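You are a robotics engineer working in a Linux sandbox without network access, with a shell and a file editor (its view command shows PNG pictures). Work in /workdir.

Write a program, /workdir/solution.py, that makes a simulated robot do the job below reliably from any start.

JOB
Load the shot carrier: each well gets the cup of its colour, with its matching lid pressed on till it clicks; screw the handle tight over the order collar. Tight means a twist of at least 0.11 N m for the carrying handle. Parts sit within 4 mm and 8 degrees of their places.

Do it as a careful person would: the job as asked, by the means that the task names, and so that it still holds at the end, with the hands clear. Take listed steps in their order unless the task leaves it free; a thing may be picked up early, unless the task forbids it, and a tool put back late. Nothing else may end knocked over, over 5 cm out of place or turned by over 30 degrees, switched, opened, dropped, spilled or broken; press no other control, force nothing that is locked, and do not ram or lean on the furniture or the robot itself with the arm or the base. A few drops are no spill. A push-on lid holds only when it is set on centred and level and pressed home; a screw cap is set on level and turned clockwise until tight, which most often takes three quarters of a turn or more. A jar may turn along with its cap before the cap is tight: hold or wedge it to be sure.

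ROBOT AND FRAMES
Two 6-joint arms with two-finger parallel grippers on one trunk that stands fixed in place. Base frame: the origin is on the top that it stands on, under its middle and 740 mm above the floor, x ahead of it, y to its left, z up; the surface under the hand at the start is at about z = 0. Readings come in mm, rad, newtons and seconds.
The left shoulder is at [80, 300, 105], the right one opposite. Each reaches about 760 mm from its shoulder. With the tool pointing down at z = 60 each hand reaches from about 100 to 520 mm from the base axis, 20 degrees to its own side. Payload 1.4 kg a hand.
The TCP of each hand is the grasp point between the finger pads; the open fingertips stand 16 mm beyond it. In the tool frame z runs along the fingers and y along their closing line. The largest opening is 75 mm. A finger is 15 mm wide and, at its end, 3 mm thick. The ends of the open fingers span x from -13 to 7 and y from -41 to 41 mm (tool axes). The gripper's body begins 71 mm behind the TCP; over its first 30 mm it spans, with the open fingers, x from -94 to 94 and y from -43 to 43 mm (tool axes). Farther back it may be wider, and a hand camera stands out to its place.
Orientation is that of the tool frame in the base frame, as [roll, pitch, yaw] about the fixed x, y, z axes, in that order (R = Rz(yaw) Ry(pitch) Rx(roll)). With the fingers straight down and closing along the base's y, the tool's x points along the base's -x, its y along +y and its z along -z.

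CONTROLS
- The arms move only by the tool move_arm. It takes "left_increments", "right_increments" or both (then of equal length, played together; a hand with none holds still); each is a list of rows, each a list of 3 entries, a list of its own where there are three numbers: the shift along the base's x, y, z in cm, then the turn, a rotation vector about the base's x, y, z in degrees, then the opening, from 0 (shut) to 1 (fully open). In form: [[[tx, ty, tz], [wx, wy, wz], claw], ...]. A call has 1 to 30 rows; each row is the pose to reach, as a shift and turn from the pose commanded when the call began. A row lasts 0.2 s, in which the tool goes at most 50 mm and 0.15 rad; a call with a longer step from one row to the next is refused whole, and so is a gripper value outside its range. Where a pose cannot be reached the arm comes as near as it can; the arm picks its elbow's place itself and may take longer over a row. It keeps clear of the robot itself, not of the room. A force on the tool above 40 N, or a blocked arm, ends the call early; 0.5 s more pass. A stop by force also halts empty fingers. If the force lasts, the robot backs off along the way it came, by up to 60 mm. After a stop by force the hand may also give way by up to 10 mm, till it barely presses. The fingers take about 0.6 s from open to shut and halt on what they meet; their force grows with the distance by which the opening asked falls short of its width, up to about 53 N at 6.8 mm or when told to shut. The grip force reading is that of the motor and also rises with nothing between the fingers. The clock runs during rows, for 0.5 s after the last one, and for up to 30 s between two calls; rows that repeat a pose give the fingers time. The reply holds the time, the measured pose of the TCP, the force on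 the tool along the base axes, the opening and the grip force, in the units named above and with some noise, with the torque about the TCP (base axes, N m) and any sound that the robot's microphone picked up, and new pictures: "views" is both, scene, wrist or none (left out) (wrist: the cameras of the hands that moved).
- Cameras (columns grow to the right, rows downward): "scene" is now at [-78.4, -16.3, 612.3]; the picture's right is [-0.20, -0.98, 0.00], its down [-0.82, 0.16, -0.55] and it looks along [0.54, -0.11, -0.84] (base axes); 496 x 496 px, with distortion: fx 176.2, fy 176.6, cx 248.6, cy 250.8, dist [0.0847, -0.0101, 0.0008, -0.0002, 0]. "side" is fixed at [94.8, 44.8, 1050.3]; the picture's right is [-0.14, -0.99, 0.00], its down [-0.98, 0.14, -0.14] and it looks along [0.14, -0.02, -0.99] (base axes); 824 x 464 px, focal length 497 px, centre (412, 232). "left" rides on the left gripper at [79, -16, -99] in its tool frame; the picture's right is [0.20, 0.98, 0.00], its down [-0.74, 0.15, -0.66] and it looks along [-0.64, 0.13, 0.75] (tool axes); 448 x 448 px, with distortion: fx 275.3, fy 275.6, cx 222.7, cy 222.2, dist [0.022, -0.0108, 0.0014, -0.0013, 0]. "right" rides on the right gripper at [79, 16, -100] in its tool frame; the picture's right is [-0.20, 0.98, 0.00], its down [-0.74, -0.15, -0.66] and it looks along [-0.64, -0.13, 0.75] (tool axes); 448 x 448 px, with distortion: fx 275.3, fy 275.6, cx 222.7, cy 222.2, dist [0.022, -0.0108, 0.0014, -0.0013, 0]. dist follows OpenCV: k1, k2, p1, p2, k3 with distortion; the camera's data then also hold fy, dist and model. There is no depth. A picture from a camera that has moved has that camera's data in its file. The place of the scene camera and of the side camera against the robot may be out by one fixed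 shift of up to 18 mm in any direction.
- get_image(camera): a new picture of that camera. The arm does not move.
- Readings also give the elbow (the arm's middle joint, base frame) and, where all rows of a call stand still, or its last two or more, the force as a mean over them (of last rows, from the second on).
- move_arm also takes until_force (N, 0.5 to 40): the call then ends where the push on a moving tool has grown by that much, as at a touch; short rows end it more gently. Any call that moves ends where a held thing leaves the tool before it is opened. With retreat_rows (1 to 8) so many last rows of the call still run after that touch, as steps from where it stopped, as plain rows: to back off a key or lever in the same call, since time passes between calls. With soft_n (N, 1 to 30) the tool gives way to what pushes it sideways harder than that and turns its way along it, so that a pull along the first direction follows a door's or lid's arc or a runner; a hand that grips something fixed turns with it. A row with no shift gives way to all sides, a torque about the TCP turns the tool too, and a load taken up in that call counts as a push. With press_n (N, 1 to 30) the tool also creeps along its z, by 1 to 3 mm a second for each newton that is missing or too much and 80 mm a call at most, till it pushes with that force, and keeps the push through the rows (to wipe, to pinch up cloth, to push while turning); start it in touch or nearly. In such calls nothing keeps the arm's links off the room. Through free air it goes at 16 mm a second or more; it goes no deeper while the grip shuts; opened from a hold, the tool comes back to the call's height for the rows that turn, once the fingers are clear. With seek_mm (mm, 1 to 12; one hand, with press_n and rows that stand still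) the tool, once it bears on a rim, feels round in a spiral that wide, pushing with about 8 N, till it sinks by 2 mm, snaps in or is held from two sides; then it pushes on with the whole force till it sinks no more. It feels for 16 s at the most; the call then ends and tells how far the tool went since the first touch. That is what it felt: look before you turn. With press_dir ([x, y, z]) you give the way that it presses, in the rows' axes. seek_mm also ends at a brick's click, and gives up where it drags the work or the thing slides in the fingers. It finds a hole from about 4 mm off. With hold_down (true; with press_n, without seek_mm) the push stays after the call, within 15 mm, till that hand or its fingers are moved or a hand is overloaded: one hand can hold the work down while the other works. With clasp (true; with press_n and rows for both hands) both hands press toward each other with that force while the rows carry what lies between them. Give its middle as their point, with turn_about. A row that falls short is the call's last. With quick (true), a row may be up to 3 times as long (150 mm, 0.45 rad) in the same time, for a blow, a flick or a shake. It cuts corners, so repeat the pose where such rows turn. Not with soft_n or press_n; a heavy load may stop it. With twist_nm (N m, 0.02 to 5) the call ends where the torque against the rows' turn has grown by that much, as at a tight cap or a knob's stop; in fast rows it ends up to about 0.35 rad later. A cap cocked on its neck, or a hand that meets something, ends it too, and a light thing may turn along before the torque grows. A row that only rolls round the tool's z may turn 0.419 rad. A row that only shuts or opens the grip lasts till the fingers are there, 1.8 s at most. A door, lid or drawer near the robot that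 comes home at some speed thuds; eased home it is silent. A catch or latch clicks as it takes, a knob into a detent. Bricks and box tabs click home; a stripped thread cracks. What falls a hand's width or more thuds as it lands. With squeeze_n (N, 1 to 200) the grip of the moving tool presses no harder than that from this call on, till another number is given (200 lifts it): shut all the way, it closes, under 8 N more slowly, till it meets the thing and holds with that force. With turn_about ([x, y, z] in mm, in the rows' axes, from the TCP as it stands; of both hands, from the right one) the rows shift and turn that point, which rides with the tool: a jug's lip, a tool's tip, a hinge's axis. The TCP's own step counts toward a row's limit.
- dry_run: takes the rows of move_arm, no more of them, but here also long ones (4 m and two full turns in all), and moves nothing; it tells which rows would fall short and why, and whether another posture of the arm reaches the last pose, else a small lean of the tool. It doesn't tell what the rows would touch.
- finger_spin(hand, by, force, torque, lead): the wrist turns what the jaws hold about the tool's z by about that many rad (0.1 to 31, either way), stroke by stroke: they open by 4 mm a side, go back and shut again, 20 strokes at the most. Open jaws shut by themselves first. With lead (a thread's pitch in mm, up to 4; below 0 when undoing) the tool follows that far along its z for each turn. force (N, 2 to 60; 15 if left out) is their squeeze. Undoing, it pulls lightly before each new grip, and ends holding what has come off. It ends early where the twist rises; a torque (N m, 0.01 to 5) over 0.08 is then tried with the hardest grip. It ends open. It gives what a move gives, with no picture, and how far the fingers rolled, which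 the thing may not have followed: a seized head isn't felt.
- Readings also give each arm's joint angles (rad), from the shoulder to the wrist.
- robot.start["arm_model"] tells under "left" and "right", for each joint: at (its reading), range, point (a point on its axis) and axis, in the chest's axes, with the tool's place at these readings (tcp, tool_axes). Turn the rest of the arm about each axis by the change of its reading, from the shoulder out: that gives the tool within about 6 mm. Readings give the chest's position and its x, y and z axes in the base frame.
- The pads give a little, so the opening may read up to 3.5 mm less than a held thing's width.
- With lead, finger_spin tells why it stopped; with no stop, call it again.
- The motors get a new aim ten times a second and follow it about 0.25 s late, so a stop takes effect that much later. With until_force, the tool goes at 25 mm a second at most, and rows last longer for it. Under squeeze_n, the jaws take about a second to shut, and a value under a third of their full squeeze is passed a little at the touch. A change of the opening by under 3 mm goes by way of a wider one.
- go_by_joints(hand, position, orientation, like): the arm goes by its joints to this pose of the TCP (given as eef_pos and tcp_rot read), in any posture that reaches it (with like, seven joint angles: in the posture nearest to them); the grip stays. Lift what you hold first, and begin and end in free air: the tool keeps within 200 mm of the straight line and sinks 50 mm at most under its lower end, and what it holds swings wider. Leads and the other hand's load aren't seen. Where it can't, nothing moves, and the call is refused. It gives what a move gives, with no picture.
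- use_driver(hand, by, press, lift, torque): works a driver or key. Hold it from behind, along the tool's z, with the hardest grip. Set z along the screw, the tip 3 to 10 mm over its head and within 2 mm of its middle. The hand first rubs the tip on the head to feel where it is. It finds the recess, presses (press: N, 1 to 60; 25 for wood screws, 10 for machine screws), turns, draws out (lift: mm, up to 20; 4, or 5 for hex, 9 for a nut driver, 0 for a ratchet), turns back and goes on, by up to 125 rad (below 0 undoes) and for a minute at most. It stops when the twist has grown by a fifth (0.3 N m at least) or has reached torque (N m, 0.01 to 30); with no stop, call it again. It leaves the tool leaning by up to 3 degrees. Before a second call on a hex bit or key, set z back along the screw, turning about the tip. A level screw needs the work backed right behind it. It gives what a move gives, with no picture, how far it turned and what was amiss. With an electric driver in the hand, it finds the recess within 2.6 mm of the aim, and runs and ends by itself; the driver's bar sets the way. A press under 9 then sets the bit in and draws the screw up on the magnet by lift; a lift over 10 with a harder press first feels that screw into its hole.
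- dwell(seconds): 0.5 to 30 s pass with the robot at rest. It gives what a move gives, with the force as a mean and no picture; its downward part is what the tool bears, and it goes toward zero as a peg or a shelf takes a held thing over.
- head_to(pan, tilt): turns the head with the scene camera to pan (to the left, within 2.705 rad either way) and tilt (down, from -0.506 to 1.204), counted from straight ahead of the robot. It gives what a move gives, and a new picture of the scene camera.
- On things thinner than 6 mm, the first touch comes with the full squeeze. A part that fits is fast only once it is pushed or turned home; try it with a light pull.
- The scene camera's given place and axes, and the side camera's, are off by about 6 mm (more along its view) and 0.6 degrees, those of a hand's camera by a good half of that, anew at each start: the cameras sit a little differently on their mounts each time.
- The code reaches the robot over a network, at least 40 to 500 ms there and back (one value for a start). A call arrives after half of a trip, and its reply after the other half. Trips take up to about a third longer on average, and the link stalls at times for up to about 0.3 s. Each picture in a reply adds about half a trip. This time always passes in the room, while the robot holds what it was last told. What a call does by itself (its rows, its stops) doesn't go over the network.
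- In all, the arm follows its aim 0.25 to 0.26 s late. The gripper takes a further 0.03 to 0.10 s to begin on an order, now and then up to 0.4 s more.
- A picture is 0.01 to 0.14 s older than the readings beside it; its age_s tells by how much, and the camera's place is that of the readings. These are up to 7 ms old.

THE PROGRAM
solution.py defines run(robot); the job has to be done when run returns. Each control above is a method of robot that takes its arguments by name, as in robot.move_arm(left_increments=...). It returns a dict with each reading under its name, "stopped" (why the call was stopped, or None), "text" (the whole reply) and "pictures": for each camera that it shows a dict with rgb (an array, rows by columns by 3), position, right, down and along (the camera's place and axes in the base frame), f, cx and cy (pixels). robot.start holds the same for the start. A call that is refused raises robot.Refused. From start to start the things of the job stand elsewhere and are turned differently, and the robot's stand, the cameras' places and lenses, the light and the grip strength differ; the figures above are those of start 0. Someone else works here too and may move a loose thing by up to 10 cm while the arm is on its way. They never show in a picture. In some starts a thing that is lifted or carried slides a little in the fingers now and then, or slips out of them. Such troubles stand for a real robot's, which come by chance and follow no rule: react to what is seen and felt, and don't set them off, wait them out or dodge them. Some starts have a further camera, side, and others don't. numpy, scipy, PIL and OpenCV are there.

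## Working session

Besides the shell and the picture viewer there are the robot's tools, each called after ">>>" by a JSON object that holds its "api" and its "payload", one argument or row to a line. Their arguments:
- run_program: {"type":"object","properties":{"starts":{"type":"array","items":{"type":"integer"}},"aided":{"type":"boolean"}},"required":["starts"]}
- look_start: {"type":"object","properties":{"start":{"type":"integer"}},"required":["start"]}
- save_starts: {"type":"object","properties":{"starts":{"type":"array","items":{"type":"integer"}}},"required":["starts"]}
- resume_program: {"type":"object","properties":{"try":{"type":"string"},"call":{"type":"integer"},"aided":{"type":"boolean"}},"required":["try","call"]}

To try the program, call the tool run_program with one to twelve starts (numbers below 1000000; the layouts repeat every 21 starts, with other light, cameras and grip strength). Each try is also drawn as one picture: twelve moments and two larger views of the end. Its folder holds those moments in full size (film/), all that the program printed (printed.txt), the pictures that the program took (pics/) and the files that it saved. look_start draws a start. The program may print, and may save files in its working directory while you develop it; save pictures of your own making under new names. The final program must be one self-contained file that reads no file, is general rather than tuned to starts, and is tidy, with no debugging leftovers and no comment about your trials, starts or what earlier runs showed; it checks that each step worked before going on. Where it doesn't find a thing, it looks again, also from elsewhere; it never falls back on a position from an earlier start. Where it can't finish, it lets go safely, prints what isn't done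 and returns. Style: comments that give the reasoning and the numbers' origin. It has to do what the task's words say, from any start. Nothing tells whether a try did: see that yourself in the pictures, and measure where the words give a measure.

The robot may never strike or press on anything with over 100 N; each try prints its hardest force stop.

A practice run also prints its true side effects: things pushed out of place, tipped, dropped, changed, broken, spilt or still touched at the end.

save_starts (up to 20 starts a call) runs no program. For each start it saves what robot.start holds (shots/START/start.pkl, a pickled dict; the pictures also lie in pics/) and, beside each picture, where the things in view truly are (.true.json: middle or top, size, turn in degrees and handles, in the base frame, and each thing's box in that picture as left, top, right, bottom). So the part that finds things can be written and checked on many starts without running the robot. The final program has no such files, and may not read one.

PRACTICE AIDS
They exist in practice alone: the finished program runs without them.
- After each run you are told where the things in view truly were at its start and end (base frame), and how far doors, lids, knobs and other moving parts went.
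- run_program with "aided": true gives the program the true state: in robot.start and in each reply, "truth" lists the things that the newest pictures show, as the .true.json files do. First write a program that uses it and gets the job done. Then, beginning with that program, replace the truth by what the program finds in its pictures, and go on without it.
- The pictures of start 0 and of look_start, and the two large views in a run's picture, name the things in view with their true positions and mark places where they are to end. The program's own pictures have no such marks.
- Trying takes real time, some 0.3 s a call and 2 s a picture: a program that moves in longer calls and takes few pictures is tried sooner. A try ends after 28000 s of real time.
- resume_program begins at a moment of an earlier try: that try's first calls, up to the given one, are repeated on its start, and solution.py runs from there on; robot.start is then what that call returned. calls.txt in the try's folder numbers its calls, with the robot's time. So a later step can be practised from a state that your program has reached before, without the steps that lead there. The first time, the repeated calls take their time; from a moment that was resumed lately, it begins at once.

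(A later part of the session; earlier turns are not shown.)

```bash
sed -n 260,660p /workdir/solution.py
```

```text
    def __init__(self, picture):
        rgb = np.asarray(picture["rgb"], np.float32)
        r, g, b = (rgb[::3, ::3, k] + 1 for k in range(3))
        table = (r / g > 1.08) & (r / g < 1.45) & (b / g > 0.68) & (b / g < 0.92) & (r / b > 1.24) & (g > 60)
        if table.sum() > 500:
            rgb = rgb * TABLE_RGB / np.percentile(rgb[::3, ::3][table], 65, axis=0).astype(np.float32)
        self.rgb = rgb
        axes = np.column_stack([picture["right"], picture["down"], picture["along"]])
        self.pose = Pose(picture["position"], Rotation.from_matrix(axes).as_matrix())
        self.focal = np.array([picture["f"], picture.get("fy", picture["f"])])
        self.middle = np.array([picture["cx"], picture["cy"]]) - 0.5
        self.lens = np.array(picture.get("dist", np.zeros(5)), float)
        self.hidden = frame_mask(rgb)
        self.maps = {}

    def unmasked(self):
        view = copy.copy(self)
        view.hidden = frame_mask(self.rgb)
        return view

    def like(self, stuff):
        if stuff not in self.maps:
            self.maps[stuff] = likeness(self.rgb, stuff).astype(np.float32)
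        return self.maps[stuff]

    def distort(self, x, y):
        k1, k2, p1, p2, k3 = self.lens
        r = x * x + y * y
        gain = 1 + r * (k1 + r * (k2 + r * k3))
        return x * gain + 2 * p1 * x * y + p2 * (r + 2 * x * x), y * gain + p1 * (r + 2 * y * y) + 2 * p2 * x * y

    def project(self, points):
        local = (np.asarray(points, float) - self.pose.p) @ self.pose.R
        # Clipped outside the picture, where the lens polynomial would fold back into it.
        flat = np.clip(local[..., :2] / np.maximum(local[..., 2:], 1e-3), -1.7, 1.7)
        return np.stack(self.distort(flat[..., 0], flat[..., 1]), -1) * self.focal + self.middle

    def rays(self, pixels):
        seen = (np.asarray(pixels, float) - self.middle) / self.focal
        flat = seen.copy()
        for _ in range(6):
            flat += seen - np.stack(self.distort(flat[..., 0], flat[..., 1]), -1)
        return unit(np.concatenate([flat, np.ones_like(flat[..., :1])], -1)) @ self.pose.R.T

    def on_level(self, pixels, z):
        rays = self.rays(pixels)
        return self.pose.p + rays * ((z - self.pose.p[2]) / np.minimum(rays[..., 2], -1e-3))[..., None]

    def hide(self, points):
        """Mask the convex body with these corners, and three pixels round it."""
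        ahead = (np.asarray(points) - self.pose.p) @ self.pose.R[:, 2] > 1
        if ahead.any():
            hull = cv2.convexHull(self.project(points)[ahead].round().astype(np.int32))
            cv2.fillConvexPoly(self.hidden, hull, 1.0)
            cv2.polylines(self.hidden, [hull], True, 1.0, 6)


# ---------------------------------------------------------------------------- outline fitting

# Share and count of the outline's points that lie on an edge; merit is that share, less for an unlikely pose.
Fit = namedtuple("Fit", "pose share count merit")


def radius_at(solid, height):
    return solid.radius - solid.taper * (solid.top - height)


def first_hit(solids, eye, rays):
    """For each ray the stuff that it meets first ("" for none)."""
    nearest, stuff = np.full(len(rays), np.inf), np.full(len(rays), "", "U8")
    rise = np.where(np.abs(rays[:, 2]) < 1e-9, 1e-9, rays[:, 2])
    for s in solids:
        offset = eye[:2] - [s.x, s.y]
        radius = radius_at(s, eye[2])
        flat = np.maximum(rays[:, 0] ** 2 + rays[:, 1] ** 2 - (s.taper * rise) ** 2, 1e-9)
        closest = (radius * s.taper * rise - rays[:, :2] @ offset) / flat
        miss = offset @ offset / flat - closest ** 2
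        outer, inner = (np.sqrt(np.maximum(r * r / flat - miss, 0)) for r in (radius, s.bore))
        ends = np.sort([(s.bottom - eye[2]) / rise, (s.top - eye[2]) / rise], axis=0)
        enter, leave = np.maximum(ends[0], closest - outer), np.minimum(ends[1], closest + outer)
        enter = np.where(np.abs(enter - closest) < inner, closest + inner, enter)
        hit = (enter < leave) & (enter > 0) & (enter < nearest)
        nearest[hit], stuff[hit] = enter[hit], s.stuff
    return stuff


def outline(view, solids, pose):
    """The visible borders between stuffs: model points, their pixels, outward normals and stuffs."""
    eye = pose.inverse()(view.pose.p)
    points, tangents, stuffs = [], [], []
    for s in solids:
        if s.stuff in ("plain", "murky"):
            continue
        lines = [circle(r, z, int(20 + 1.6 * r)) for z in ([s.top, s.bottom] if s.top - s.bottom > 0.1 else [s.top])
                 for r in (radius_at(s, z), s.bore) if r]
        along = [unit(np.cross(UP, line)) for line in lines]
        dx, dy = eye[:2] - [s.x, s.y]
        if np.hypot(dx, dy) > radius_at(s, eye[2]):
            heights = np.arange(s.bottom + 2, s.top - 1, 2.5)[:, None]
            for side in (-1, 1):
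                angle = np.arctan2(dy, dx) + side * np.arccos(radius_at(s, eye[2]) / np.hypot(dx, dy))
                lines.append(radius_at(s, heights) * heading(angle) + heights * UP)
                along.append(np.ones_like(heights) * (UP + s.taper * heading(angle)))
        points.append(np.vstack(lines) + [s.x, s.y, 0])
        tangents += along
        stuffs += [s.stuff] * len(points[-1])
    points, stuffs = np.vstack(points), np.array(stuffs)
    pixels = view.project(pose(points))
    normals = unit((view.project(pose(points + 0.2 * np.vstack(tangents))) - pixels)[:, ::-1] * [-1, 1])
    far_a, a, b, far_b = (first_hit(solids, eye, view.rays(pixels + step * normals) @ pose.R)
                          for step in (-2.2, -0.4, 0.4, 2.2))
    keep = (a != b) & (a == far_a) & (b == far_b) & ((a == stuffs) | (b == stuffs)) & (a != "murky") & (b != "murky")
    keep &= ~np.isin(stuffs, COLOURS) | ((a != "clear") & (b != "clear"))  # a drink's colour goes on down its cup
    keep &= sample(view.hidden, pixels[None])[0] < 0.01
    normals[b == stuffs] *= -1
    return points[keep], pixels[keep], normals[keep], stuffs[keep]


def find_edges(view, pixels, normals, stuffs, reach):
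    """Search up to `reach` pixels along each normal for the place where its stuff ends."""
    def across(centres, steps):
        return sample(view.rgb, centres[:, None] + steps[:, None] * normals[:, None])

    steps = np.arange(-reach - 1.5, reach + 1.6, 0.5)
    colours = across(pixels, steps)
    inner = (colours[:, :-6] + colours[:, 1:-5]) / 2
    outer = (colours[:, 6:] + colours[:, 5:-1]) / 2
    contrast = np.log((inner + 15) / (outer + 15))
    drop = np.minimum(norm(contrast) + 3 * norm(contrast - contrast.mean(-1, keepdims=True)), 2.5)
    for stuff in set(stuffs) - {"shiny", "pale", "clear"}:
        rows = stuffs == stuff
        fall = likeness(inner[rows], stuff) - likeness(outer[rows], stuff)
        if stuff in ("white", "black"):
            fall += contrast[rows][..., 2] if stuff == "white" else -contrast[rows][..., 0]
        drop[rows] *= ramp(fall, 0, 0.4)
    steps = steps[3:-3]
    best = (drop * (1 - 0.5 * (steps / reach) ** 2)).argmax(1)
    edges = pixels + steps[best, None] * normals
    # The edge lies where the colour is half way; in linear light, or bright things would look too large.
    for _ in range(2):
        light = across(edges, np.arange(-2.5, 2.6, 0.5)) ** 2
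        light -= 0.6 * light.mean(-1, keepdims=True)
        inner, outer = light[:, :2].mean(1, keepdims=True), light[:, -2:].mean(1, keepdims=True)
        inside = ((light[:, 2:-2] - outer) * (inner - outer)).sum(-1) / (((inner - outer) ** 2).sum(-1) + 1)
        edges += np.clip((inside.sum(1) - 3.5) / 2, -0.7, 0.7)[:, None] * normals
    return edges, drop[np.arange(len(best)), best] > 0.2


def fit_outline(view, solids, guess, shift_sd, turn_sd, reaches=(7, 4, 2.5, 2), pivot=(0, 0, 0), start=None):
    """Move a model from `start` until its outline lies on the picture's edges.

    shift_sd and turn_sd tell how far it may be from `guess`, along and about the frame's axes.
    """
    prior = 1 / np.r_[np.ones(3) * shift_sd, np.ones(3) * turn_sd].clip(1e-6) ** 2
    centre = guess(pivot)

    def posed(x):
        turn = rot(x[3:])
        return Pose(centre + x[:3] + turn @ (guess.p - centre), turn @ guess.R)

    x = np.zeros(6) if start is None else np.r_[start(pivot) - centre, rotvec(start.R @ guess.R.T)]
    for reach in reaches:
        points, pixels, normals, stuffs = outline(view, solids, posed(x))
        if len(points) < 10:
            return Fit(guess, 0.0, 0, 0.0)
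        edges, found = find_edges(view, pixels, normals, stuffs, reach)
        trust = found * np.where(stuffs == "clear", 0.3, 1)  # a cup's wall and its drink give two edges, 1 mm apart

        def misses(x):
            return ((view.project(posed(x)(points)) - edges) * normals).sum(1)

        slopes = np.array([(misses(x + 1e-4 * e) - misses(x)) / 1e-4 for e in np.eye(6)]).T
        for scale in (0.6, 0.35, 0.22, 0.22):
            weights = trust / (1 + (misses(x) / (scale * reach)) ** 2)
            # Neighbouring edges err together: they count as 30 independent ones, good to 0.3 pixels.
            weighted = slopes.T * weights * min(1, 30 / len(points)) / 0.3 ** 2
            x -= np.linalg.solve(weighted @ slopes + np.diag(prior), weighted @ misses(x) + prior * x)
    matched = found & (np.abs(misses(x)) < 1)
    return Fit(posed(x), matched.mean(), int(matched.sum()), matched.mean() - 0.01 * prior @ x ** 2)


def best_fit(fits):
    return max(fits, key=lambda fit: fit.merit)


# ---------------------------------------------------------------------------- an arm

WIDE = 75.0  # the largest opening
# Corners of a finger as (x, distance from its pad, z) in the tool frame, read off the hand pictures.
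FINGER = np.array([[8, 0, 15], [8, 3.5, 15], [-6, 0, 16], [10, 0, -74], [10, 24, -66], [-85, 0, -66]])
FINGER_APEX = np.array([6.0, 1.6, 14.0])
# A shake of about twice the joints' dead band (4 to 7 mrad), mixed so that little of it reaches the tool.
SHAKE = 0.014 * np.array([0.5, 0.6, -1, 1.5, 1, 1])
STIFFNESS = 1000.0 * np.array([80, 80, 80, 10, 10, 10])  # N mm for each rad that a joint is held from its aim
# How far an arm may be from its readings: six joint offsets, the lean and the shift of its base, its
# reach, and the turn of the camera on its mount.
ERROR_SD = np.r_[[3 * DEG] * 6, [1 * DEG] * 2, 20, 20, 5, 5, [0.35 * DEG] * 3]


class Arm:
    """Moves one arm in the working frame, correcting for what it has learned of its own errors."""

    def __init__(self, robot, hand):
        self.robot, self.hand = robot, hand
        self.error = np.zeros(len(ERROR_SD))
        self.clicks = 0
        self.take(robot.start)
        self.command = self.reading
        self.opening = WIDE
        self.parked = self.joints
        self.mount = self.reading.inverse() * View(robot.start["pictures"][hand]).pose
        self.held = None  # the thing between the fingers
        self.grasp = self.grip = None  # its pose in the tool frame: when it was taken, and as last seen

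    def take(self, reply):
        self.reply = reply
        self.reading = Pose(reply[self.hand + "_eef_pos"],
                            Rotation.from_euler("xyz", reply[self.hand + "_tcp_rot"]).as_matrix())
        self.width = reply[self.hand + "_grip_width"]
        self.clicks += any(sound in str(reply.get("heard")) for sound in ("snap", "click"))
        self.joints = inverse(self.hand, self.reading)  # finer than the joint readings
        if self.joints is None:
            self.joints = np.delete(reply[self.hand + "_joint angles"], 2)

    # What the readings mean

    def pose_at(self, joints, error=None):
        """Where the tool truly is when the joints read so."""
        error = self.error if error is None else error
        pose = forward(self.hand, joints + error[:6])
        foot = arm_base(self.hand) * [1, 1, 0]
        reach = error[11] * heading(-SIDE[self.hand] * joints[0])
        return Pose(foot + error[8:11], rot_y(error[7]) @ rot_x(error[6])) * pose.shifted(reach - foot)

    def joints_for(self, pose):
        """The joint readings that put the tool at a pose; None beyond the arm's length."""
        foot = arm_base(self.hand) * [1, 1, 0]
        base = Pose(foot + self.error[8:11], rot_y(self.error[7]) @ rot_x(self.error[6]))
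        local = base.inverse() * pose
        reach = self.error[11] * unit(local(-WRIST_TO_TCP) * [1, 1, 0])
        joints = inverse(self.hand, local.shifted(foot - reach))
        return None if joints is None else joints - self.error[:6]

    @property
    def pose(self):
        return self.pose_at(self.joints)

    @property
    def base(self):
        return arm_base(self.hand) + self.error[8:11]

    # Moving

    def send(self, path, **options):
        """One move_arm call through a list of joint readings."""
        goals = [forward(self.hand, joints) for joints in path]
        rows = [[((g.p - self.command.p) / 10).tolist(), (rotvec(g.R @ self.command.R.T) / DEG).tolist(),
                 float(self.opening / WIDE)] for g in goals]
        self.take(self.robot.move_arm(**{self.hand + "_increments": rows}, **options))
        trouble = self.reply["stopped"] or next((why for key, why in self.reply.items() if "out of reach" in key), None)
        self.command = self.reading if trouble else goals[-1]
        if trouble:
            raise Failed(f"the {self.hand} arm did not get there: {trouble}")

    def follow(self, path, elbow_step=np.inf):
        """Go through any number of joint readings, with rows put in where a step is too long for one."""
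        rows = [self.aimed_joints()]
        for joints in path:
            step = forward(self.hand, rows[-1]).inverse() * forward(self.hand, joints)
            count = max(norm(step.p) / 40, norm(rotvec(step.R)) / 0.12, abs(joints[2] - rows[-1][2]) / elbow_step)
            rows += list(np.linspace(rows[-1], joints, int(count) + 2)[1:])
        for part in np.array_split(rows[1:], (len(rows) + 28) // 30):
            self.send(part)

    def creep(self, poses):
        """Go through poses near full stretch.  There 5 mm take 0.1 rad of the elbow, which in one row makes the hand bob."""
        self.follow(map(self.reach, poses), elbow_step=0.02)

    def reach(self, pose):
        joints = self.joints_for(pose)
        if joint_margin(joints) < 0:
            raise Failed(f"the {self.hand} arm does not reach {pose.p.round()}")
        return joints

    def aimed_joints(self):
        joints = inverse(self.hand, self.command)
        return self.joints if joints is None else joints

    def aim(self):
        """The pose that the motors are now heading for."""
        return self.pose_at(self.aimed_joints())

    def bearing_down(self, pose, force):
        """The aim that pushes the held thing straight down with a force, while its seat holds the tool at pose.

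        Merely aiming lower would also push outward with half that force, which tips a cup out of its well.
        """
        joints = self.reach(pose)
        levers = [(self.pose_at(joints + e)(self.grip.p) - self.pose_at(joints - e)(self.grip.p))[2] / 2e-3
                  for e in 1e-3 * np.eye(6)]
        return self.pose_at(joints - force * np.array(levers) / STIFFNESS)

    def glide(self, goal, step=12.0, shake=0.0, calm=0, **options):
        """Go straight to goal, `step` mm a row, shaking on the way and then less and less for `calm` rows."""
        start = self.aim()
        count = int(max(norm(goal.p - start.p) / step, norm(rotvec(goal.R @ start.R.T)) / 0.06)) + 1
        count = min(count, 30 - calm)
        path = [self.reach(start.toward(goal, (k + 1) / count)) for k in range(count)]
        sizes = [shake] * count + list(np.linspace(shake or 1, 0, calm))
        path += path[-1:] * calm
        self.send([q + SHAKE * size * (-1) ** k for k, (q, size) in enumerate(zip(path, sizes))], **options)

    def settle(self, goal):
        """Come to rest at goal, in free air, to about half a millimetre."""
        self.glide(goal, calm=12)
        # Free of friction, what is left between command and reading is sag, and a little chance.
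        self.command = self.command.toward(self.reading, 0.6 if norm(self.reading.p - self.command.p) < 2 else 1)

    def stay(self, rows=1, **options):
        row = [[0, 0, 0], [0, 0, 0], float(self.opening / WIDE)]
        self.take(self.robot.move_arm(**{self.hand + "_increments": [row] * rows}, **options))
        return self.reply

    def set_opening(self, opening, **options):
        self.opening = min(opening, WIDE)
        self.stay(3, **options)

    def is_holding(self):
        """The pads give up to 3.5 mm, and a cup is 3 mm narrower below its rim."""
        return self.held is not None and -8 < self.width - 2 * self.held.radius < 3

    # Seeing

    def look(self, rows=1):
        """A picture by the hand's camera, placed in the working frame, with the gripper masked."""
        view = View(self.stay(rows, views="wrist")["pictures"][self.hand])
        view.joints = self.joints
        view.pose = self.mount
        for side in (-1, 1):
            view.hide((FINGER + [0, self.width / 2, 0]) * [1, side, 1])
        view.hide([[x, y, z] for x in (-90, 0) for y in (-110, 0, 110) for z in (-64, -90)])
        view.pose = self.pose * self.mount
        return view

    def locate_camera(self, views):
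        """Find the camera's place on the gripper from where the open fingertips show in its pictures."""
        # The dark fingers stay while the background changes, so each pixel's second brightest value shows them alone.
        red = np.sort([view.rgb[..., 0] for view in views], axis=0)[-2]
        view = copy.copy(views[0])
        view.pose = self.mount
        tips = np.array([(FINGER_APEX + [0, WIDE / 2, 0]) * [1, side, 1] for side in (-1, 1)])
        seen = []
        for left, top in view.project(tips).astype(int) - 35:  # 35 pixels are about 17 mm there
            patch = cv2.resize(red[top:top + 85, left:left + 70], None, fx=4, fy=4, interpolation=cv2.INTER_CUBIC)
            dark = patch < (np.percentile(patch[-20:], 5) + np.median(patch[:160])) / 2
            labels = cv2.connectedComponents(dark.astype(np.uint8))[1]
            rows, columns = np.nonzero(labels == np.bincount(np.r_[0, labels[-1][dark[-1]]]).argmax())
            apex = rows < rows.min() + 10
            seen.append([left + (columns[apex].mean() - 1.5) / 4, top + (rows[apex].mean() - 1.5) / 4])
        across = [np.eye(3) - np.outer(ray, ray) for ray in view.rays(seen)]
        place = np.linalg.solve(sum(across), across[0] @ tips[0] + across[1] @ tips[1])
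        if norm(place - self.mount.p) < 25 and norm(across[0] @ (tips[0] - place)) < 1:  # both rays meet their tips
            self.mount = Pose(place, self.mount.R)

    def calibrate(self, sightings):
        """Fit the arm's errors to (joint readings, a landmark's pose, its pose as seen from the camera)."""
        def misses(x):
            error = x * ERROR_SD
            mount = Pose(R=rot(error[12:] - self.error[12:])) * self.mount
            rows = []
            for joints, landmark, seen in sightings:
                placed = self.pose_at(joints, error) * mount * seen
                rows.append(np.r_[(placed.p - landmark.p) / 0.6, rotvec(placed.R @ landmark.R.T) / (0.25 * DEG)])
            return np.array(rows)

        x = self.error / ERROR_SD
        for tolerance in (np.inf, 6, 3, 3):
            now = misses(x)
            weights = np.repeat(1 / (1 + (norm(now) / tolerance) ** 2 / 6), 6)
            slopes = np.array([(misses(x + 1e-3 * e) - now).ravel() / 1e-3 for e in np.eye(len(x))])
            x = x - np.linalg.solve(slopes * weights @ slopes.T + np.eye(len(x)), slopes * weights @ now.ravel() + x)
        self.mount = Pose(R=rot((x * ERROR_SD - self.error)[12:])) * self.mount
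        self.error = x * ERROR_SD


# ---------------------------------------------------------------------------- keeping clear

# Radius and height of the upright cylinder that holds each kind of thing.
BULK = {"cup": (25.0, CUP_HEIGHT), "lid": (28.0, LID_HEIGHT), "collar": (13.5, COLLAR_HEIGHT),
        "handle": (16.0, HANDLE_HEIGHT), "stand": (27.0, 20.0)}
LEAFLET_HALF, LEAFLET_LENGTH, LEAFLET_SLOPE, LEAFLET_TO_WALL = 210.0, 297.0, 63 * DEG, 210.0
# The head's mast with its clamp, and the arms' feet with their plates: x, y, radius, top.
FIXTURES = [(0, 0, 25, 560), (0, 0, 58, 45)] + [(60, side * y, 45, top) for side in (-1, 1)
                                                for y, top in ((230, 12), (300, 60), (370, 12))]


class Thing:
    def __init__(self, kind, colour, place):
        self.kind, self.colour, self.place = kind, colour, np.array(place, float)
        self.name = f"{colour} {kind}" if colour else kind
```

```bash
sed -n 660,1060p /workdir/solution.py
```

```text
        self.name = f"{colour} {kind}" if colour else kind
        self.solids = part_solids(kind, colour)
        self.radius, self.height = BULK[kind]
        self.berth = self.radius + 8 * (kind == "handle")  # the handle topples at a touch
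        self.seat = None  # its foot in the carrier's frame, once it is loaded
        self.turned, self.twists = 0.0, [0.0]  # how far it has been screwed on, and the torques felt on the way
        self.fastened = False  # pressed on till it clicked, or screwed tight


@functools.lru_cache(None)
def hand_balls(hand, opening):
    """Balls (x, y, z, radius) in the tool frame that cover fingers, gripper body and camera."""
    balls = [(x, side * max(20, opening / 2 + 8), -88, 22) for x in (-75, -45, -15) for side in (-1, 0, 1)]
    balls += [(-44, 0, -125, 42), (35, -10 * SIDE[hand], -115, 22), (81, -16 * SIDE[hand], -104, 25)]
    for z, back, thickness in ((13, -8, 4), (5, -14, 5), (-5, -21, 7), (-17, -30, 10), (-30, -40, 14),
                               (-45, -51, 18), (-60, -70, 26)):
        r = thickness / 2
        balls += [(x, side * (opening / 2 + r), z, r) for side in (-1, 1) for x in np.linspace(back + r, 8 - r, 4)]
    return np.array(balls)


def arm_balls(arm, joints, opening, load=None):
    """The same for the whole arm in the working frame; load is a thing and its pose in the tool frame."""
    pose = arm.pose_at(joints)
    ideal, (shoulder, elbow, corner, wrist, hub) = chain(arm.hand, joints + arm.error[:6])
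    links = np.vstack([hub, np.linspace(wrist, corner, 6), np.linspace(elbow, shoulder, 6)]) + pose.p - ideal.p
    balls = hand_balls(arm.hand, round(opening))
    balls = [np.c_[pose(balls[:, :3]), balls[:, 3]], np.c_[links, [40, 42, 40, 40, 40, 45, 52, 52, 45, 42, 42, 42, 55]]]
    if load:
        thing, grip = load
        rims = np.vstack([circle(r, z, 8) for r in (0.4 * thing.radius, thing.radius) for z in (0, thing.height / 2)])
        balls.insert(0, np.c_[(pose * grip)(rims), np.zeros(len(rims))])
    return np.vstack(balls)


class Room:
    """What stands on the table, and the ways of an arm between it."""

    def __init__(self, arms):
        self.arms = arms
        self.things = {}
        self.carrier = None  # its pose
        self.wells = {}
        self.leaflet = None  # pose of the middle of its lower edge, x toward the wall
        self.random = np.random.default_rng(0)

    def fixtures(self):
        return FIXTURES + np.r_[np.mean([arm.error[8:10] for arm in self.arms.values()], axis=0), 0, 0]

    def other(self, arm):
        return next(a for a in self.arms.values() if a is not arm)

    def belongs(self, thing):
        return thing.kind != "stand" and thing.colour in (None, *self.wells)

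    def loose_things(self):
        return [t for t in self.things.values() if t.seat is None and all(t is not a.held for a in self.arms.values())]

    def loaded_solids(self, but=None):
        """The carrier with what sits on it; a closed cup only hides what is behind it."""
        loaded = [t for t in self.things.values() if t.seat is not None and t is not but]
        closed = [t.colour for t in loaded if t.kind == "lid"]
        return carrier_solids(self.wells) + [s._replace(stuff="plain") if t.kind == "cup" and t.colour in closed else s
                                             for t in loaded for s in moved_solids(t.solids, t.seat)]

    def obstacles(self, arm, spare=(), tall=False, later=False):
        """A function that gives the least distance of some balls from everything but the things in spare.

        With tall, the whole table counts as being as high as the handle, wherever that may have been put.
        With later, the other arm counts as parked.
        """
        posts = list(self.fixtures())
        posts += [(*t.place[:2], t.berth, t.place[2] + t.height) for t in self.things.values()
                  if t not in spare and not any(t is a.held for a in self.arms.values())]
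        if self.carrier:
            posts += [(*self.carrier([s.x, s.y, 0])[:2], s.radius, s.top) for s in carrier_solids(self.wells)]
        posts = np.array(posts, float)
        other = self.other(arm)
        others = arm_balls(other, other.parked if later else other.joints, WIDE)
        others[:, 3] += 30  # the robot halts its arms about 20 mm from each other

        def gap(balls):
            centres, radii = balls[:-2, :3], balls[:-2, 3]  # the last two are the shoulder, which stays put
            beside = norm(centres[:, None, :2] - posts[:, :2]) - posts[:, 2]
            above = centres[:, 2:] - posts[:, 3]
            gaps = np.where((beside > 0) & (above > 0), np.hypot(beside, above), np.maximum(beside, above)).min(1)
            gaps = np.minimum(gaps, (cdist(centres, others[:, :3]) - others[:, 3]).min(1))
            gaps[:-11] = np.minimum(gaps[:-11], norm(centres[:-11, :2] - balls[-1, :2]) - 45 + 99 * (centres[:-11, 2] > 200))
            # Fingers and their load are meant to come close to the table; the rest of the arm is not.
            gaps = np.minimum(gaps, centres[:, 2] + (-HANDLE_HEIGHT if tall else 100 * (radii < 20)))
            if self.leaflet:
                x, y, z = self.leaflet.inverse()(centres).T
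                sheet = np.max([z * np.cos(LEAFLET_SLOPE) - x * np.sin(LEAFLET_SLOPE), np.abs(y) - LEAFLET_HALF,
                                z - LEAFLET_LENGTH * np.sin(LEAFLET_SLOPE)], axis=0)
                gaps = np.minimum(gaps, np.minimum(sheet, LEAFLET_TO_WALL - x) - 10)
            return (gaps - radii).min()

        return gap

    def route(self, arm, goal, effort=4):
        """Joint readings along a free way to goal; with more effort, narrower ways will do."""
        load = (arm.held, arm.grip) if arm.held else None
        may_lean = not (arm.held and arm.held.kind == "cup")
        foot = arm_base(arm.hand) * [1, 1, 0]

        # Ways are straight in (bearing, radius, height, yaw from the bearing, tilt).
        def polar(pose):
            (x, y, z), (yaw, tilt) = pose.p - foot, yaw_and_tilt(pose.R)
            return np.array([np.arctan2(y, x), np.hypot(x, y), z, wrap(yaw - np.arctan2(y, x)), tilt])

        def joints_at(point):
            bearing, radius, height, yaw, tilt = point
            return arm.joints_for(Pose(foot + radius * heading(bearing) + height * UP, tool_axes(bearing + yaw, tilt)))

        ends = np.array([polar(arm.aim()), polar(goal)])
        scale = np.array([max(*ends[:, 1], 300), 1, 1, 300, 300])

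        def spread(corners, step, ease=False):
            lengths = np.r_[0, np.cumsum(norm(np.diff(corners, axis=0) * scale))]
            shares = np.linspace(0, 1, int(lengths[-1] / step) + 4)
            if ease:
                shares = (1 - np.cos(np.pi * shares)) / 2
            return np.array([np.interp(shares * lengths[-1], lengths, c) for c in np.transpose(corners)]).T

        def leaned(point):
            while may_lean and joint_margin(joints_at(point)) < 0.06 and point[4] < 65 * DEG:
                point = point + [0, 0, 0, 0, 4 * DEG]
            return point

        def detours(count):
            for height in (0, 100, 125, 150, 175, 200):
                for farthest in (900, 500, 440, 380, 300):
                    yield [leaned(np.array([p[0], min(p[1], farthest), max(height, p[2]), p[3], p[4]])) for p in ends]
            for _ in range(count):
                vias = ends + self.random.normal(size=(2, 5)) * [0.15, 70, 0, 0.4, 0]
                vias[:, 2] = np.maximum(ends[:, 2], self.random.uniform(80, 220, 2))
                lifts = ends + self.random.uniform(0, 50, (2, 1)) * [0, 0, 1, 0, 0]
                yield [leaned(point) for point in (lifts[0], *vias, lifts[1])]

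        def is_free(corners, gap, margin, at_ends):
            points = spread(corners, 18)[1:-1]
            for point in points[self.random.permutation(len(points))]:
                joints = joints_at(point)
                # The ends may lie close to things, so the gap need only grow on the way from them.
                needed = min(margin, *(at_ends - 2 + margin / 50 * norm((ends - point)[:, :2] * scale[:2])))
                if joint_margin(joints) < 0.005 or gap(arm_balls(arm, joints, arm.width, load)) < needed:
                    return False
            return True

        for tall, margin, count in ((True, 22, 0), (False, 35, 40), (False, 20, 200), (False, 8, 400))[:effort]:
            tests = [(gap, margin, np.array([gap(arm_balls(arm, q, arm.width, load)) for q in (arm.joints, arm.reach(goal))]))
                     for gap in [self.obstacles(arm, tall=t) for t in {tall, False}]]
            for vias in detours(count):
                corners = [ends[0], *vias, ends[1]]
                if all(is_free(corners, *test) for test in tests):
                    path = [joints_at(point) for point in spread(corners, 16 if load else 22, ease=True)[1:]]
                    if all(joints is not None for joints in path):
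                        return path
        raise Failed(f"no free way for the {arm.hand} arm to {goal.p.round()}")

    def travel(self, arm, goal):
        arm.follow(self.route(arm, goal))


# ---------------------------------------------------------------------------- finding things

SEEN, SURE = 0.5, 0.78  # scores of a part's probes; a clear sight of it gives about 1


def grid(*axes):
    return np.stack(np.meshgrid(*axes, indexing="ij"), -1).reshape(-1, len(axes)).astype(float)


def disc(radius, z):
    return np.vstack([circle(0.35 * radius, z, 4), circle(0.7 * radius, z, 8), circle(radius, z, 14)])


def agreement(views, probes, places):
    """How well a thing at each place (x, y, yaw) explains the pictures.

    A probe is (points of the thing, a stuff, a weight): the weight counts as far as they show that stuff.
    """
    scores = []
    for some in np.array_split(places, len(places) // 4000 + 1):
        score = np.zeros(len(some))
        for points, stuff, weight in probes:
            flat = (some[:, :1] + 1j * some[:, 1:2]) + np.exp(1j * some[:, 2:]) * (points[:, 0] + 1j * points[:, 1])
            spots = np.stack([flat.real, flat.imag, np.broadcast_to(points[:, 2], flat.shape)], -1)
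            shown, seen = 0, 0
            for view in views:
                pixels = view.project(spots)
                visible = 1 - sample(view.hidden, pixels)
                shown = shown + (sample(view.like(stuff), pixels) * visible).mean(1)
                seen = seen + visible.mean(1)
            # The last term discounts what only one of many views shows.
            score += weight * shown / (np.maximum(seen, 0.35) + 0.1 * min(len(views), 4))
        scores.append(score)
    return np.concatenate(scores)


def best_place(views, probes, places, steps):
    """The best of these places, refined from the steps between them down to an eighth; and its score."""
    for _ in range(4):
        leaders = places[np.argsort(-agreement(views, probes, places))[:6]]
        steps = np.array(steps) / 2
        places = (leaders[:, None] + grid(*[[-s, 0, s] if s else [0] for s in steps])).reshape(-1, 3)
    scores = agreement(views, probes, places)
    return places[scores.argmax()], scores.max()


def find_leaflet(views):
    """The leaning sheet: paper along its edges, bare table before it, no paper beside or above it."""
    def sheet(ups, sides):
        up, side = grid(ups, sides).T
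        return np.c_[up * np.cos(LEAFLET_SLOPE), side, up * np.sin(LEAFLET_SLOPE)]

    across, upward = np.linspace(-195, 195, 14), np.linspace(15, 270, 7)
    places = grid(np.arange(150, 800, 20), np.arange(-500, 501, 20), np.arange(-110, 111, 5) * DEG)
    for band, steps in ((18, (20, 20, 5 * DEG)), (6, (16, 16, 3 * DEG))):
        inside, outside = LEAFLET_HALF - band, LEAFLET_HALF + band
        probes = [(sheet([band], across), "paper", 1), (sheet([band], across), "table", -0.5),
                  (grid([-1.5 * band], across, [0]), "table", 1), (sheet([100, 200], across), "table", -1),
                  (sheet(upward, [-inside, inside]), "paper", 1), (sheet(upward, [-outside, outside]), "paper", -1)]
        place, score = best_place(views, probes, places, steps)
        places = place[None]
    return Pose([*place[:2], 0], rot_z(place[2])), score


def well_probes(middle, colour, top=None):
    """An empty well is a ring of its colour; a filled one shows a disc of it, at the height `top`."""
    if top:
        return [(disc(21, top) + middle * [1, 1, 0], colour, 1 / 3)]
    return [(circle(24, WELL_TOP - 7, 12) + middle * [1, 1, 0], colour, 1 / 3),
            (circle(6, WELL_TOP - 7, 4) + middle * [1, 1, 0], colour, -1 / 3)]


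def find_carrier(view, wells=None, near=None, tops=()):
    """The black disc with three coloured rings: its pose, its wells and a score of about 1."""
    middle, span = ([400, 0, 0], 450) if near is None else (near * [1, 1, 0], 130)
    places = middle + grid(np.arange(-span, span, 8), np.arange(-span, span, 8), [0])
    plate = [(disc(72, DECK), "table", -1), (disc(72, DECK), "black", 1), (circle(98, DECK / 2, 16), "black", -1)]
    plate += [(disc(66, WELL_TOP), colour, 1) for colour in COLOURS]
    places = places[np.argsort(-agreement([view], plate, places))[:40]]
    places = (places[:, None] + grid([-2, 2], [-2, 2], np.arange(0, 360, 6) * DEG)).reshape(-1, 3)
    if wells is None:
        middles = [WELL_CIRCLE * heading(angle * DEG) + DECK * UP for angle in (0, 120, 240)]
        rings = [{colour: agreement([view], well_probes(m, colour), places) for colour in COLOURS} for m in middles]
        order = max(itertools.permutations(COLOURS, 3), key=lambda o: sum(r[c] for r, c in zip(rings, o)).max())
        wells = dict(zip(order, middles))
    probes = [probe for colour, m in wells.items() for probe in well_probes(m, colour, dict(tops).get(colour))]
    place, score = best_place([view], probes, places, (4, 4, 6 * DEG))
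    return Pose([*place[:2], 0], rot_z(place[2])), wells, score


def part_probes(thing):
    """The top of a part shows its stuff, and what lies round it does not."""
    stuff, z, inner, outer = {"cup": (thing.colour, DRINK_LEVEL, 19, 28), "lid": (thing.colour, LID_HEIGHT - 4, 25, 34),
                              "collar": ("white", COLLAR_HEIGHT - 2, 11, 21), "stand": ("white", 4, 24, 32),
                              "handle": ("black", HANDLE_HEIGHT - 8, 14, 27)}[thing.kind]
    return [(disc(inner, z), stuff, 1), (circle(outer, z, 16), stuff, -0.8), (circle(outer + 8, z, 12), "table", 0.2)]


def any_shows(views, thing, place):
    """Whether a view has the thing's outline at about this place; a shadow or a printed picture has under 0.4 of it."""
    fits = (fit_outline(view, thing.solids, Pose(place), (8, 8, 2), 0) for view in views)
    return any(fit.share > 0.5 and fit.count > 48 for fit in fits)


def find_part(views, thing, allowed):
    """The best place for a part among those that show its stuff and pass the test `allowed`; and its score.

    Of doubtful places that score about alike, one that has the part's outline goes first.
    """
    probes = part_probes(thing)
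    top, stuff, _ = probes[0]
    spots = np.vstack([view.on_level(2 * np.argwhere((view.like(stuff) - view.hidden)[::2, ::2] > 0.6)[:, ::-1], top[0, 2])
                       for view in views] + [thing.place])
    places = np.unique((spots * [1, 1, 0] / 7).round(), axis=0) * 7
    places = places[allowed(places)]
    if not len(places):
        return thing.place, 0.0
    places, choices = places[np.argsort(-agreement(views, probes, places))], []
    while len(places) and len(choices) < 15:
        place, score = best_place(views, probes, places[:6], (7, 7, 0))
        choices.append((place, score))
        if score < 0.6 * choices[0][1]:
            break
        if score > SURE or any_shows(views, thing, place):
            return place, score
        places = places[norm(places - place) > 35]
    return choices[0]


def hide_solids(view, solids, pose):
    for s in solids:
        view.hide(pose(np.vstack([circle(s.radius + 1, z, 16) for z in (s.bottom, s.top)]) + [s.x, s.y, 0]))


def hide_arm(view, arm):
    for *centre, radius in arm_balls(arm, arm.joints, arm.width):
        if (centre - view.pose.p) @ view.pose.R[:, 2] > 2 * radius:
            view.hide(centre + circle(0.85 * radius + 4, 0, 10) @ view.pose.R.T)


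# ---------------------------------------------------------------------------- looking round

class Survey(Room):
    """Fills the room with what the cameras show, and keeps it up to date."""

    def __init__(self, robot):
        super().__init__({hand: Arm(robot, hand) for hand in SIDE})
        self.robot = robot

    def bearing(self, arm, place):
        x, y, _ = place - arm.base
        return np.arctan2(y, x)

    def go_to_first(self, arm, poses, margin=25):
        """Travel to the first of these poses that is ahead of the mast, within reach and well above everything."""
        gap = self.obstacles(arm, tall=True)
        for pose in poses:
            joints = arm.joints_for(pose)
            if pose.p[0] > 40 and joint_margin(joints) > 0.04 and gap(arm_balls(arm, joints, WIDE)) > margin:
                try:
                    arm.follow(self.route(arm, pose, effort=3))
                except Failed:
                    continue
                return pose
        return None

    def rise(self, arm):
        """Straight up until the fingers are above everything, leaning the hand as far as that takes; then open."""
        height = max([HANDLE_HEIGHT] + [t.place[2] + t.height for t in self.things.values()]) + 50
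        for lean in range(0, 50, 5) if arm.pose.p[2] < height - 5 else ():
            pose = Pose([*arm.pose.p[:2], height], arm.pose.R @ rot_y(-lean * DEG))
            if min(joint_margin(arm.joints_for(arm.aim().toward(pose, share))) - 0.1 * share for share in (0.2, 0.5, 1)) > 0:
                arm.glide(pose)
                break
        if arm.width < WIDE - 2:
            arm.set_opening(WIDE)

    def park(self, arm):
        """Fold the arm up, as far to its own side as the wall lets it."""
        foot = arm_base(arm.hand) * [1, 1, 0]
        poses = [Pose(foot + radius * heading(bearing) + 170 * UP, tool_axes(bearing, 15 * DEG))
                 for bearing in SIDE[arm.hand] * DEG * np.array([30, 15, 0, -15, -30, -45]) for radius in (200, 160)]
        if min(norm(pose.p - arm.pose.p) for pose in poses) > 12:
            self.go_to_first(arm, poses)
        arm.parked = arm.joints

    def hide_robot(self, view, arms):
        for arm in arms:
            hide_arm(view, arm)
        for x, y, radius, top in self.fixtures()[1:]:  # the mast leans away from the table and hides none of it
            hide_solids(view, [Solid("plain", radius + 4, 0, top)], Pose([x, y, 0]))
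        return view

    def scene_view(self):
        return self.hide_robot(View(self.robot.get_image(camera="scene")["pictures"]["scene"]), self.arms.values())

    def hand_view(self, arm):
        return self.hide_robot(arm.look(), [self.other(arm)])

    def view_poses(self, arm, place, turn, tilt, height=150):
        """Poses from which the camera has a place in the clear half of its picture, the nearest to the wish first."""
        for less, more, higher in sorted(itertools.product((0, 0.3, 0.6, 1), range(0, 41, 8), {150 - height, 0, 40, 90}),
                                         key=lambda c: 40 * c[0] + c[1] + abs(c[2]) / 3):
            lean = (tilt + more) * DEG
            if lean < 52 * DEG:
                axes = tool_axes(self.bearing(arm, place) + (1 - less) * turn * DEG, lean)
                eye = axes @ arm.mount.p + height * UP + higher * UP
                ray = axes @ rot_y(-21 * DEG) @ UP
                yield Pose(place * [1, 1, 0] - (eye - ray * (eye[2] - DECK) / ray[2]) * [1, 1, 0] + (height + higher) * UP, axes)

    def look_at(self, arm, place, turn=0, tilt=0, height=150):
        """A view of a place, or None if the arm cannot get one."""
        return self.go_to_first(arm, self.view_poses(arm, place, turn, tilt, height)) and self.hand_view(arm)

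    def calibrate(self, arm):
        """Fit the arm's errors to the carrier, seen in postures that differ in every joint; returns views of all the table."""
        views, seen = [], []
        solids = carrier_solids(self.wells)
        for turn, tilt in ((0, 12), (45, 0), (50, 28), (0, 34), (-50, 28), (-45, 0), (0, -8)):
            view = self.look_at(arm, self.carrier.p, turn, tilt)
            if view is None:
                continue
            views.append(view)
            rough = find_carrier(view, self.wells, self.carrier.p)[0]
            fit = fit_outline(view, solids, rough, 30, 5 * DEG, (9, 6, 4, 3, 2, 2))
            if fit.share > 0.6 and fit.count > 150 and (not seen or norm(fit.pose.p - self.carrier.p) < 25):
                seen.append((view.joints, self.carrier, view.pose.inverse() * fit.pose))
                arm.calibrate(seen)
        if len(seen) < 3:
            return []
        views += self.sweep(arm)
        for _ in range(2):  # the camera's place and its turn depend on each other
            arm.locate_camera(views)
            arm.calibrate(seen)
        for view in views:
            view.pose = arm.pose_at(view.joints) * arm.mount
        return views
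```

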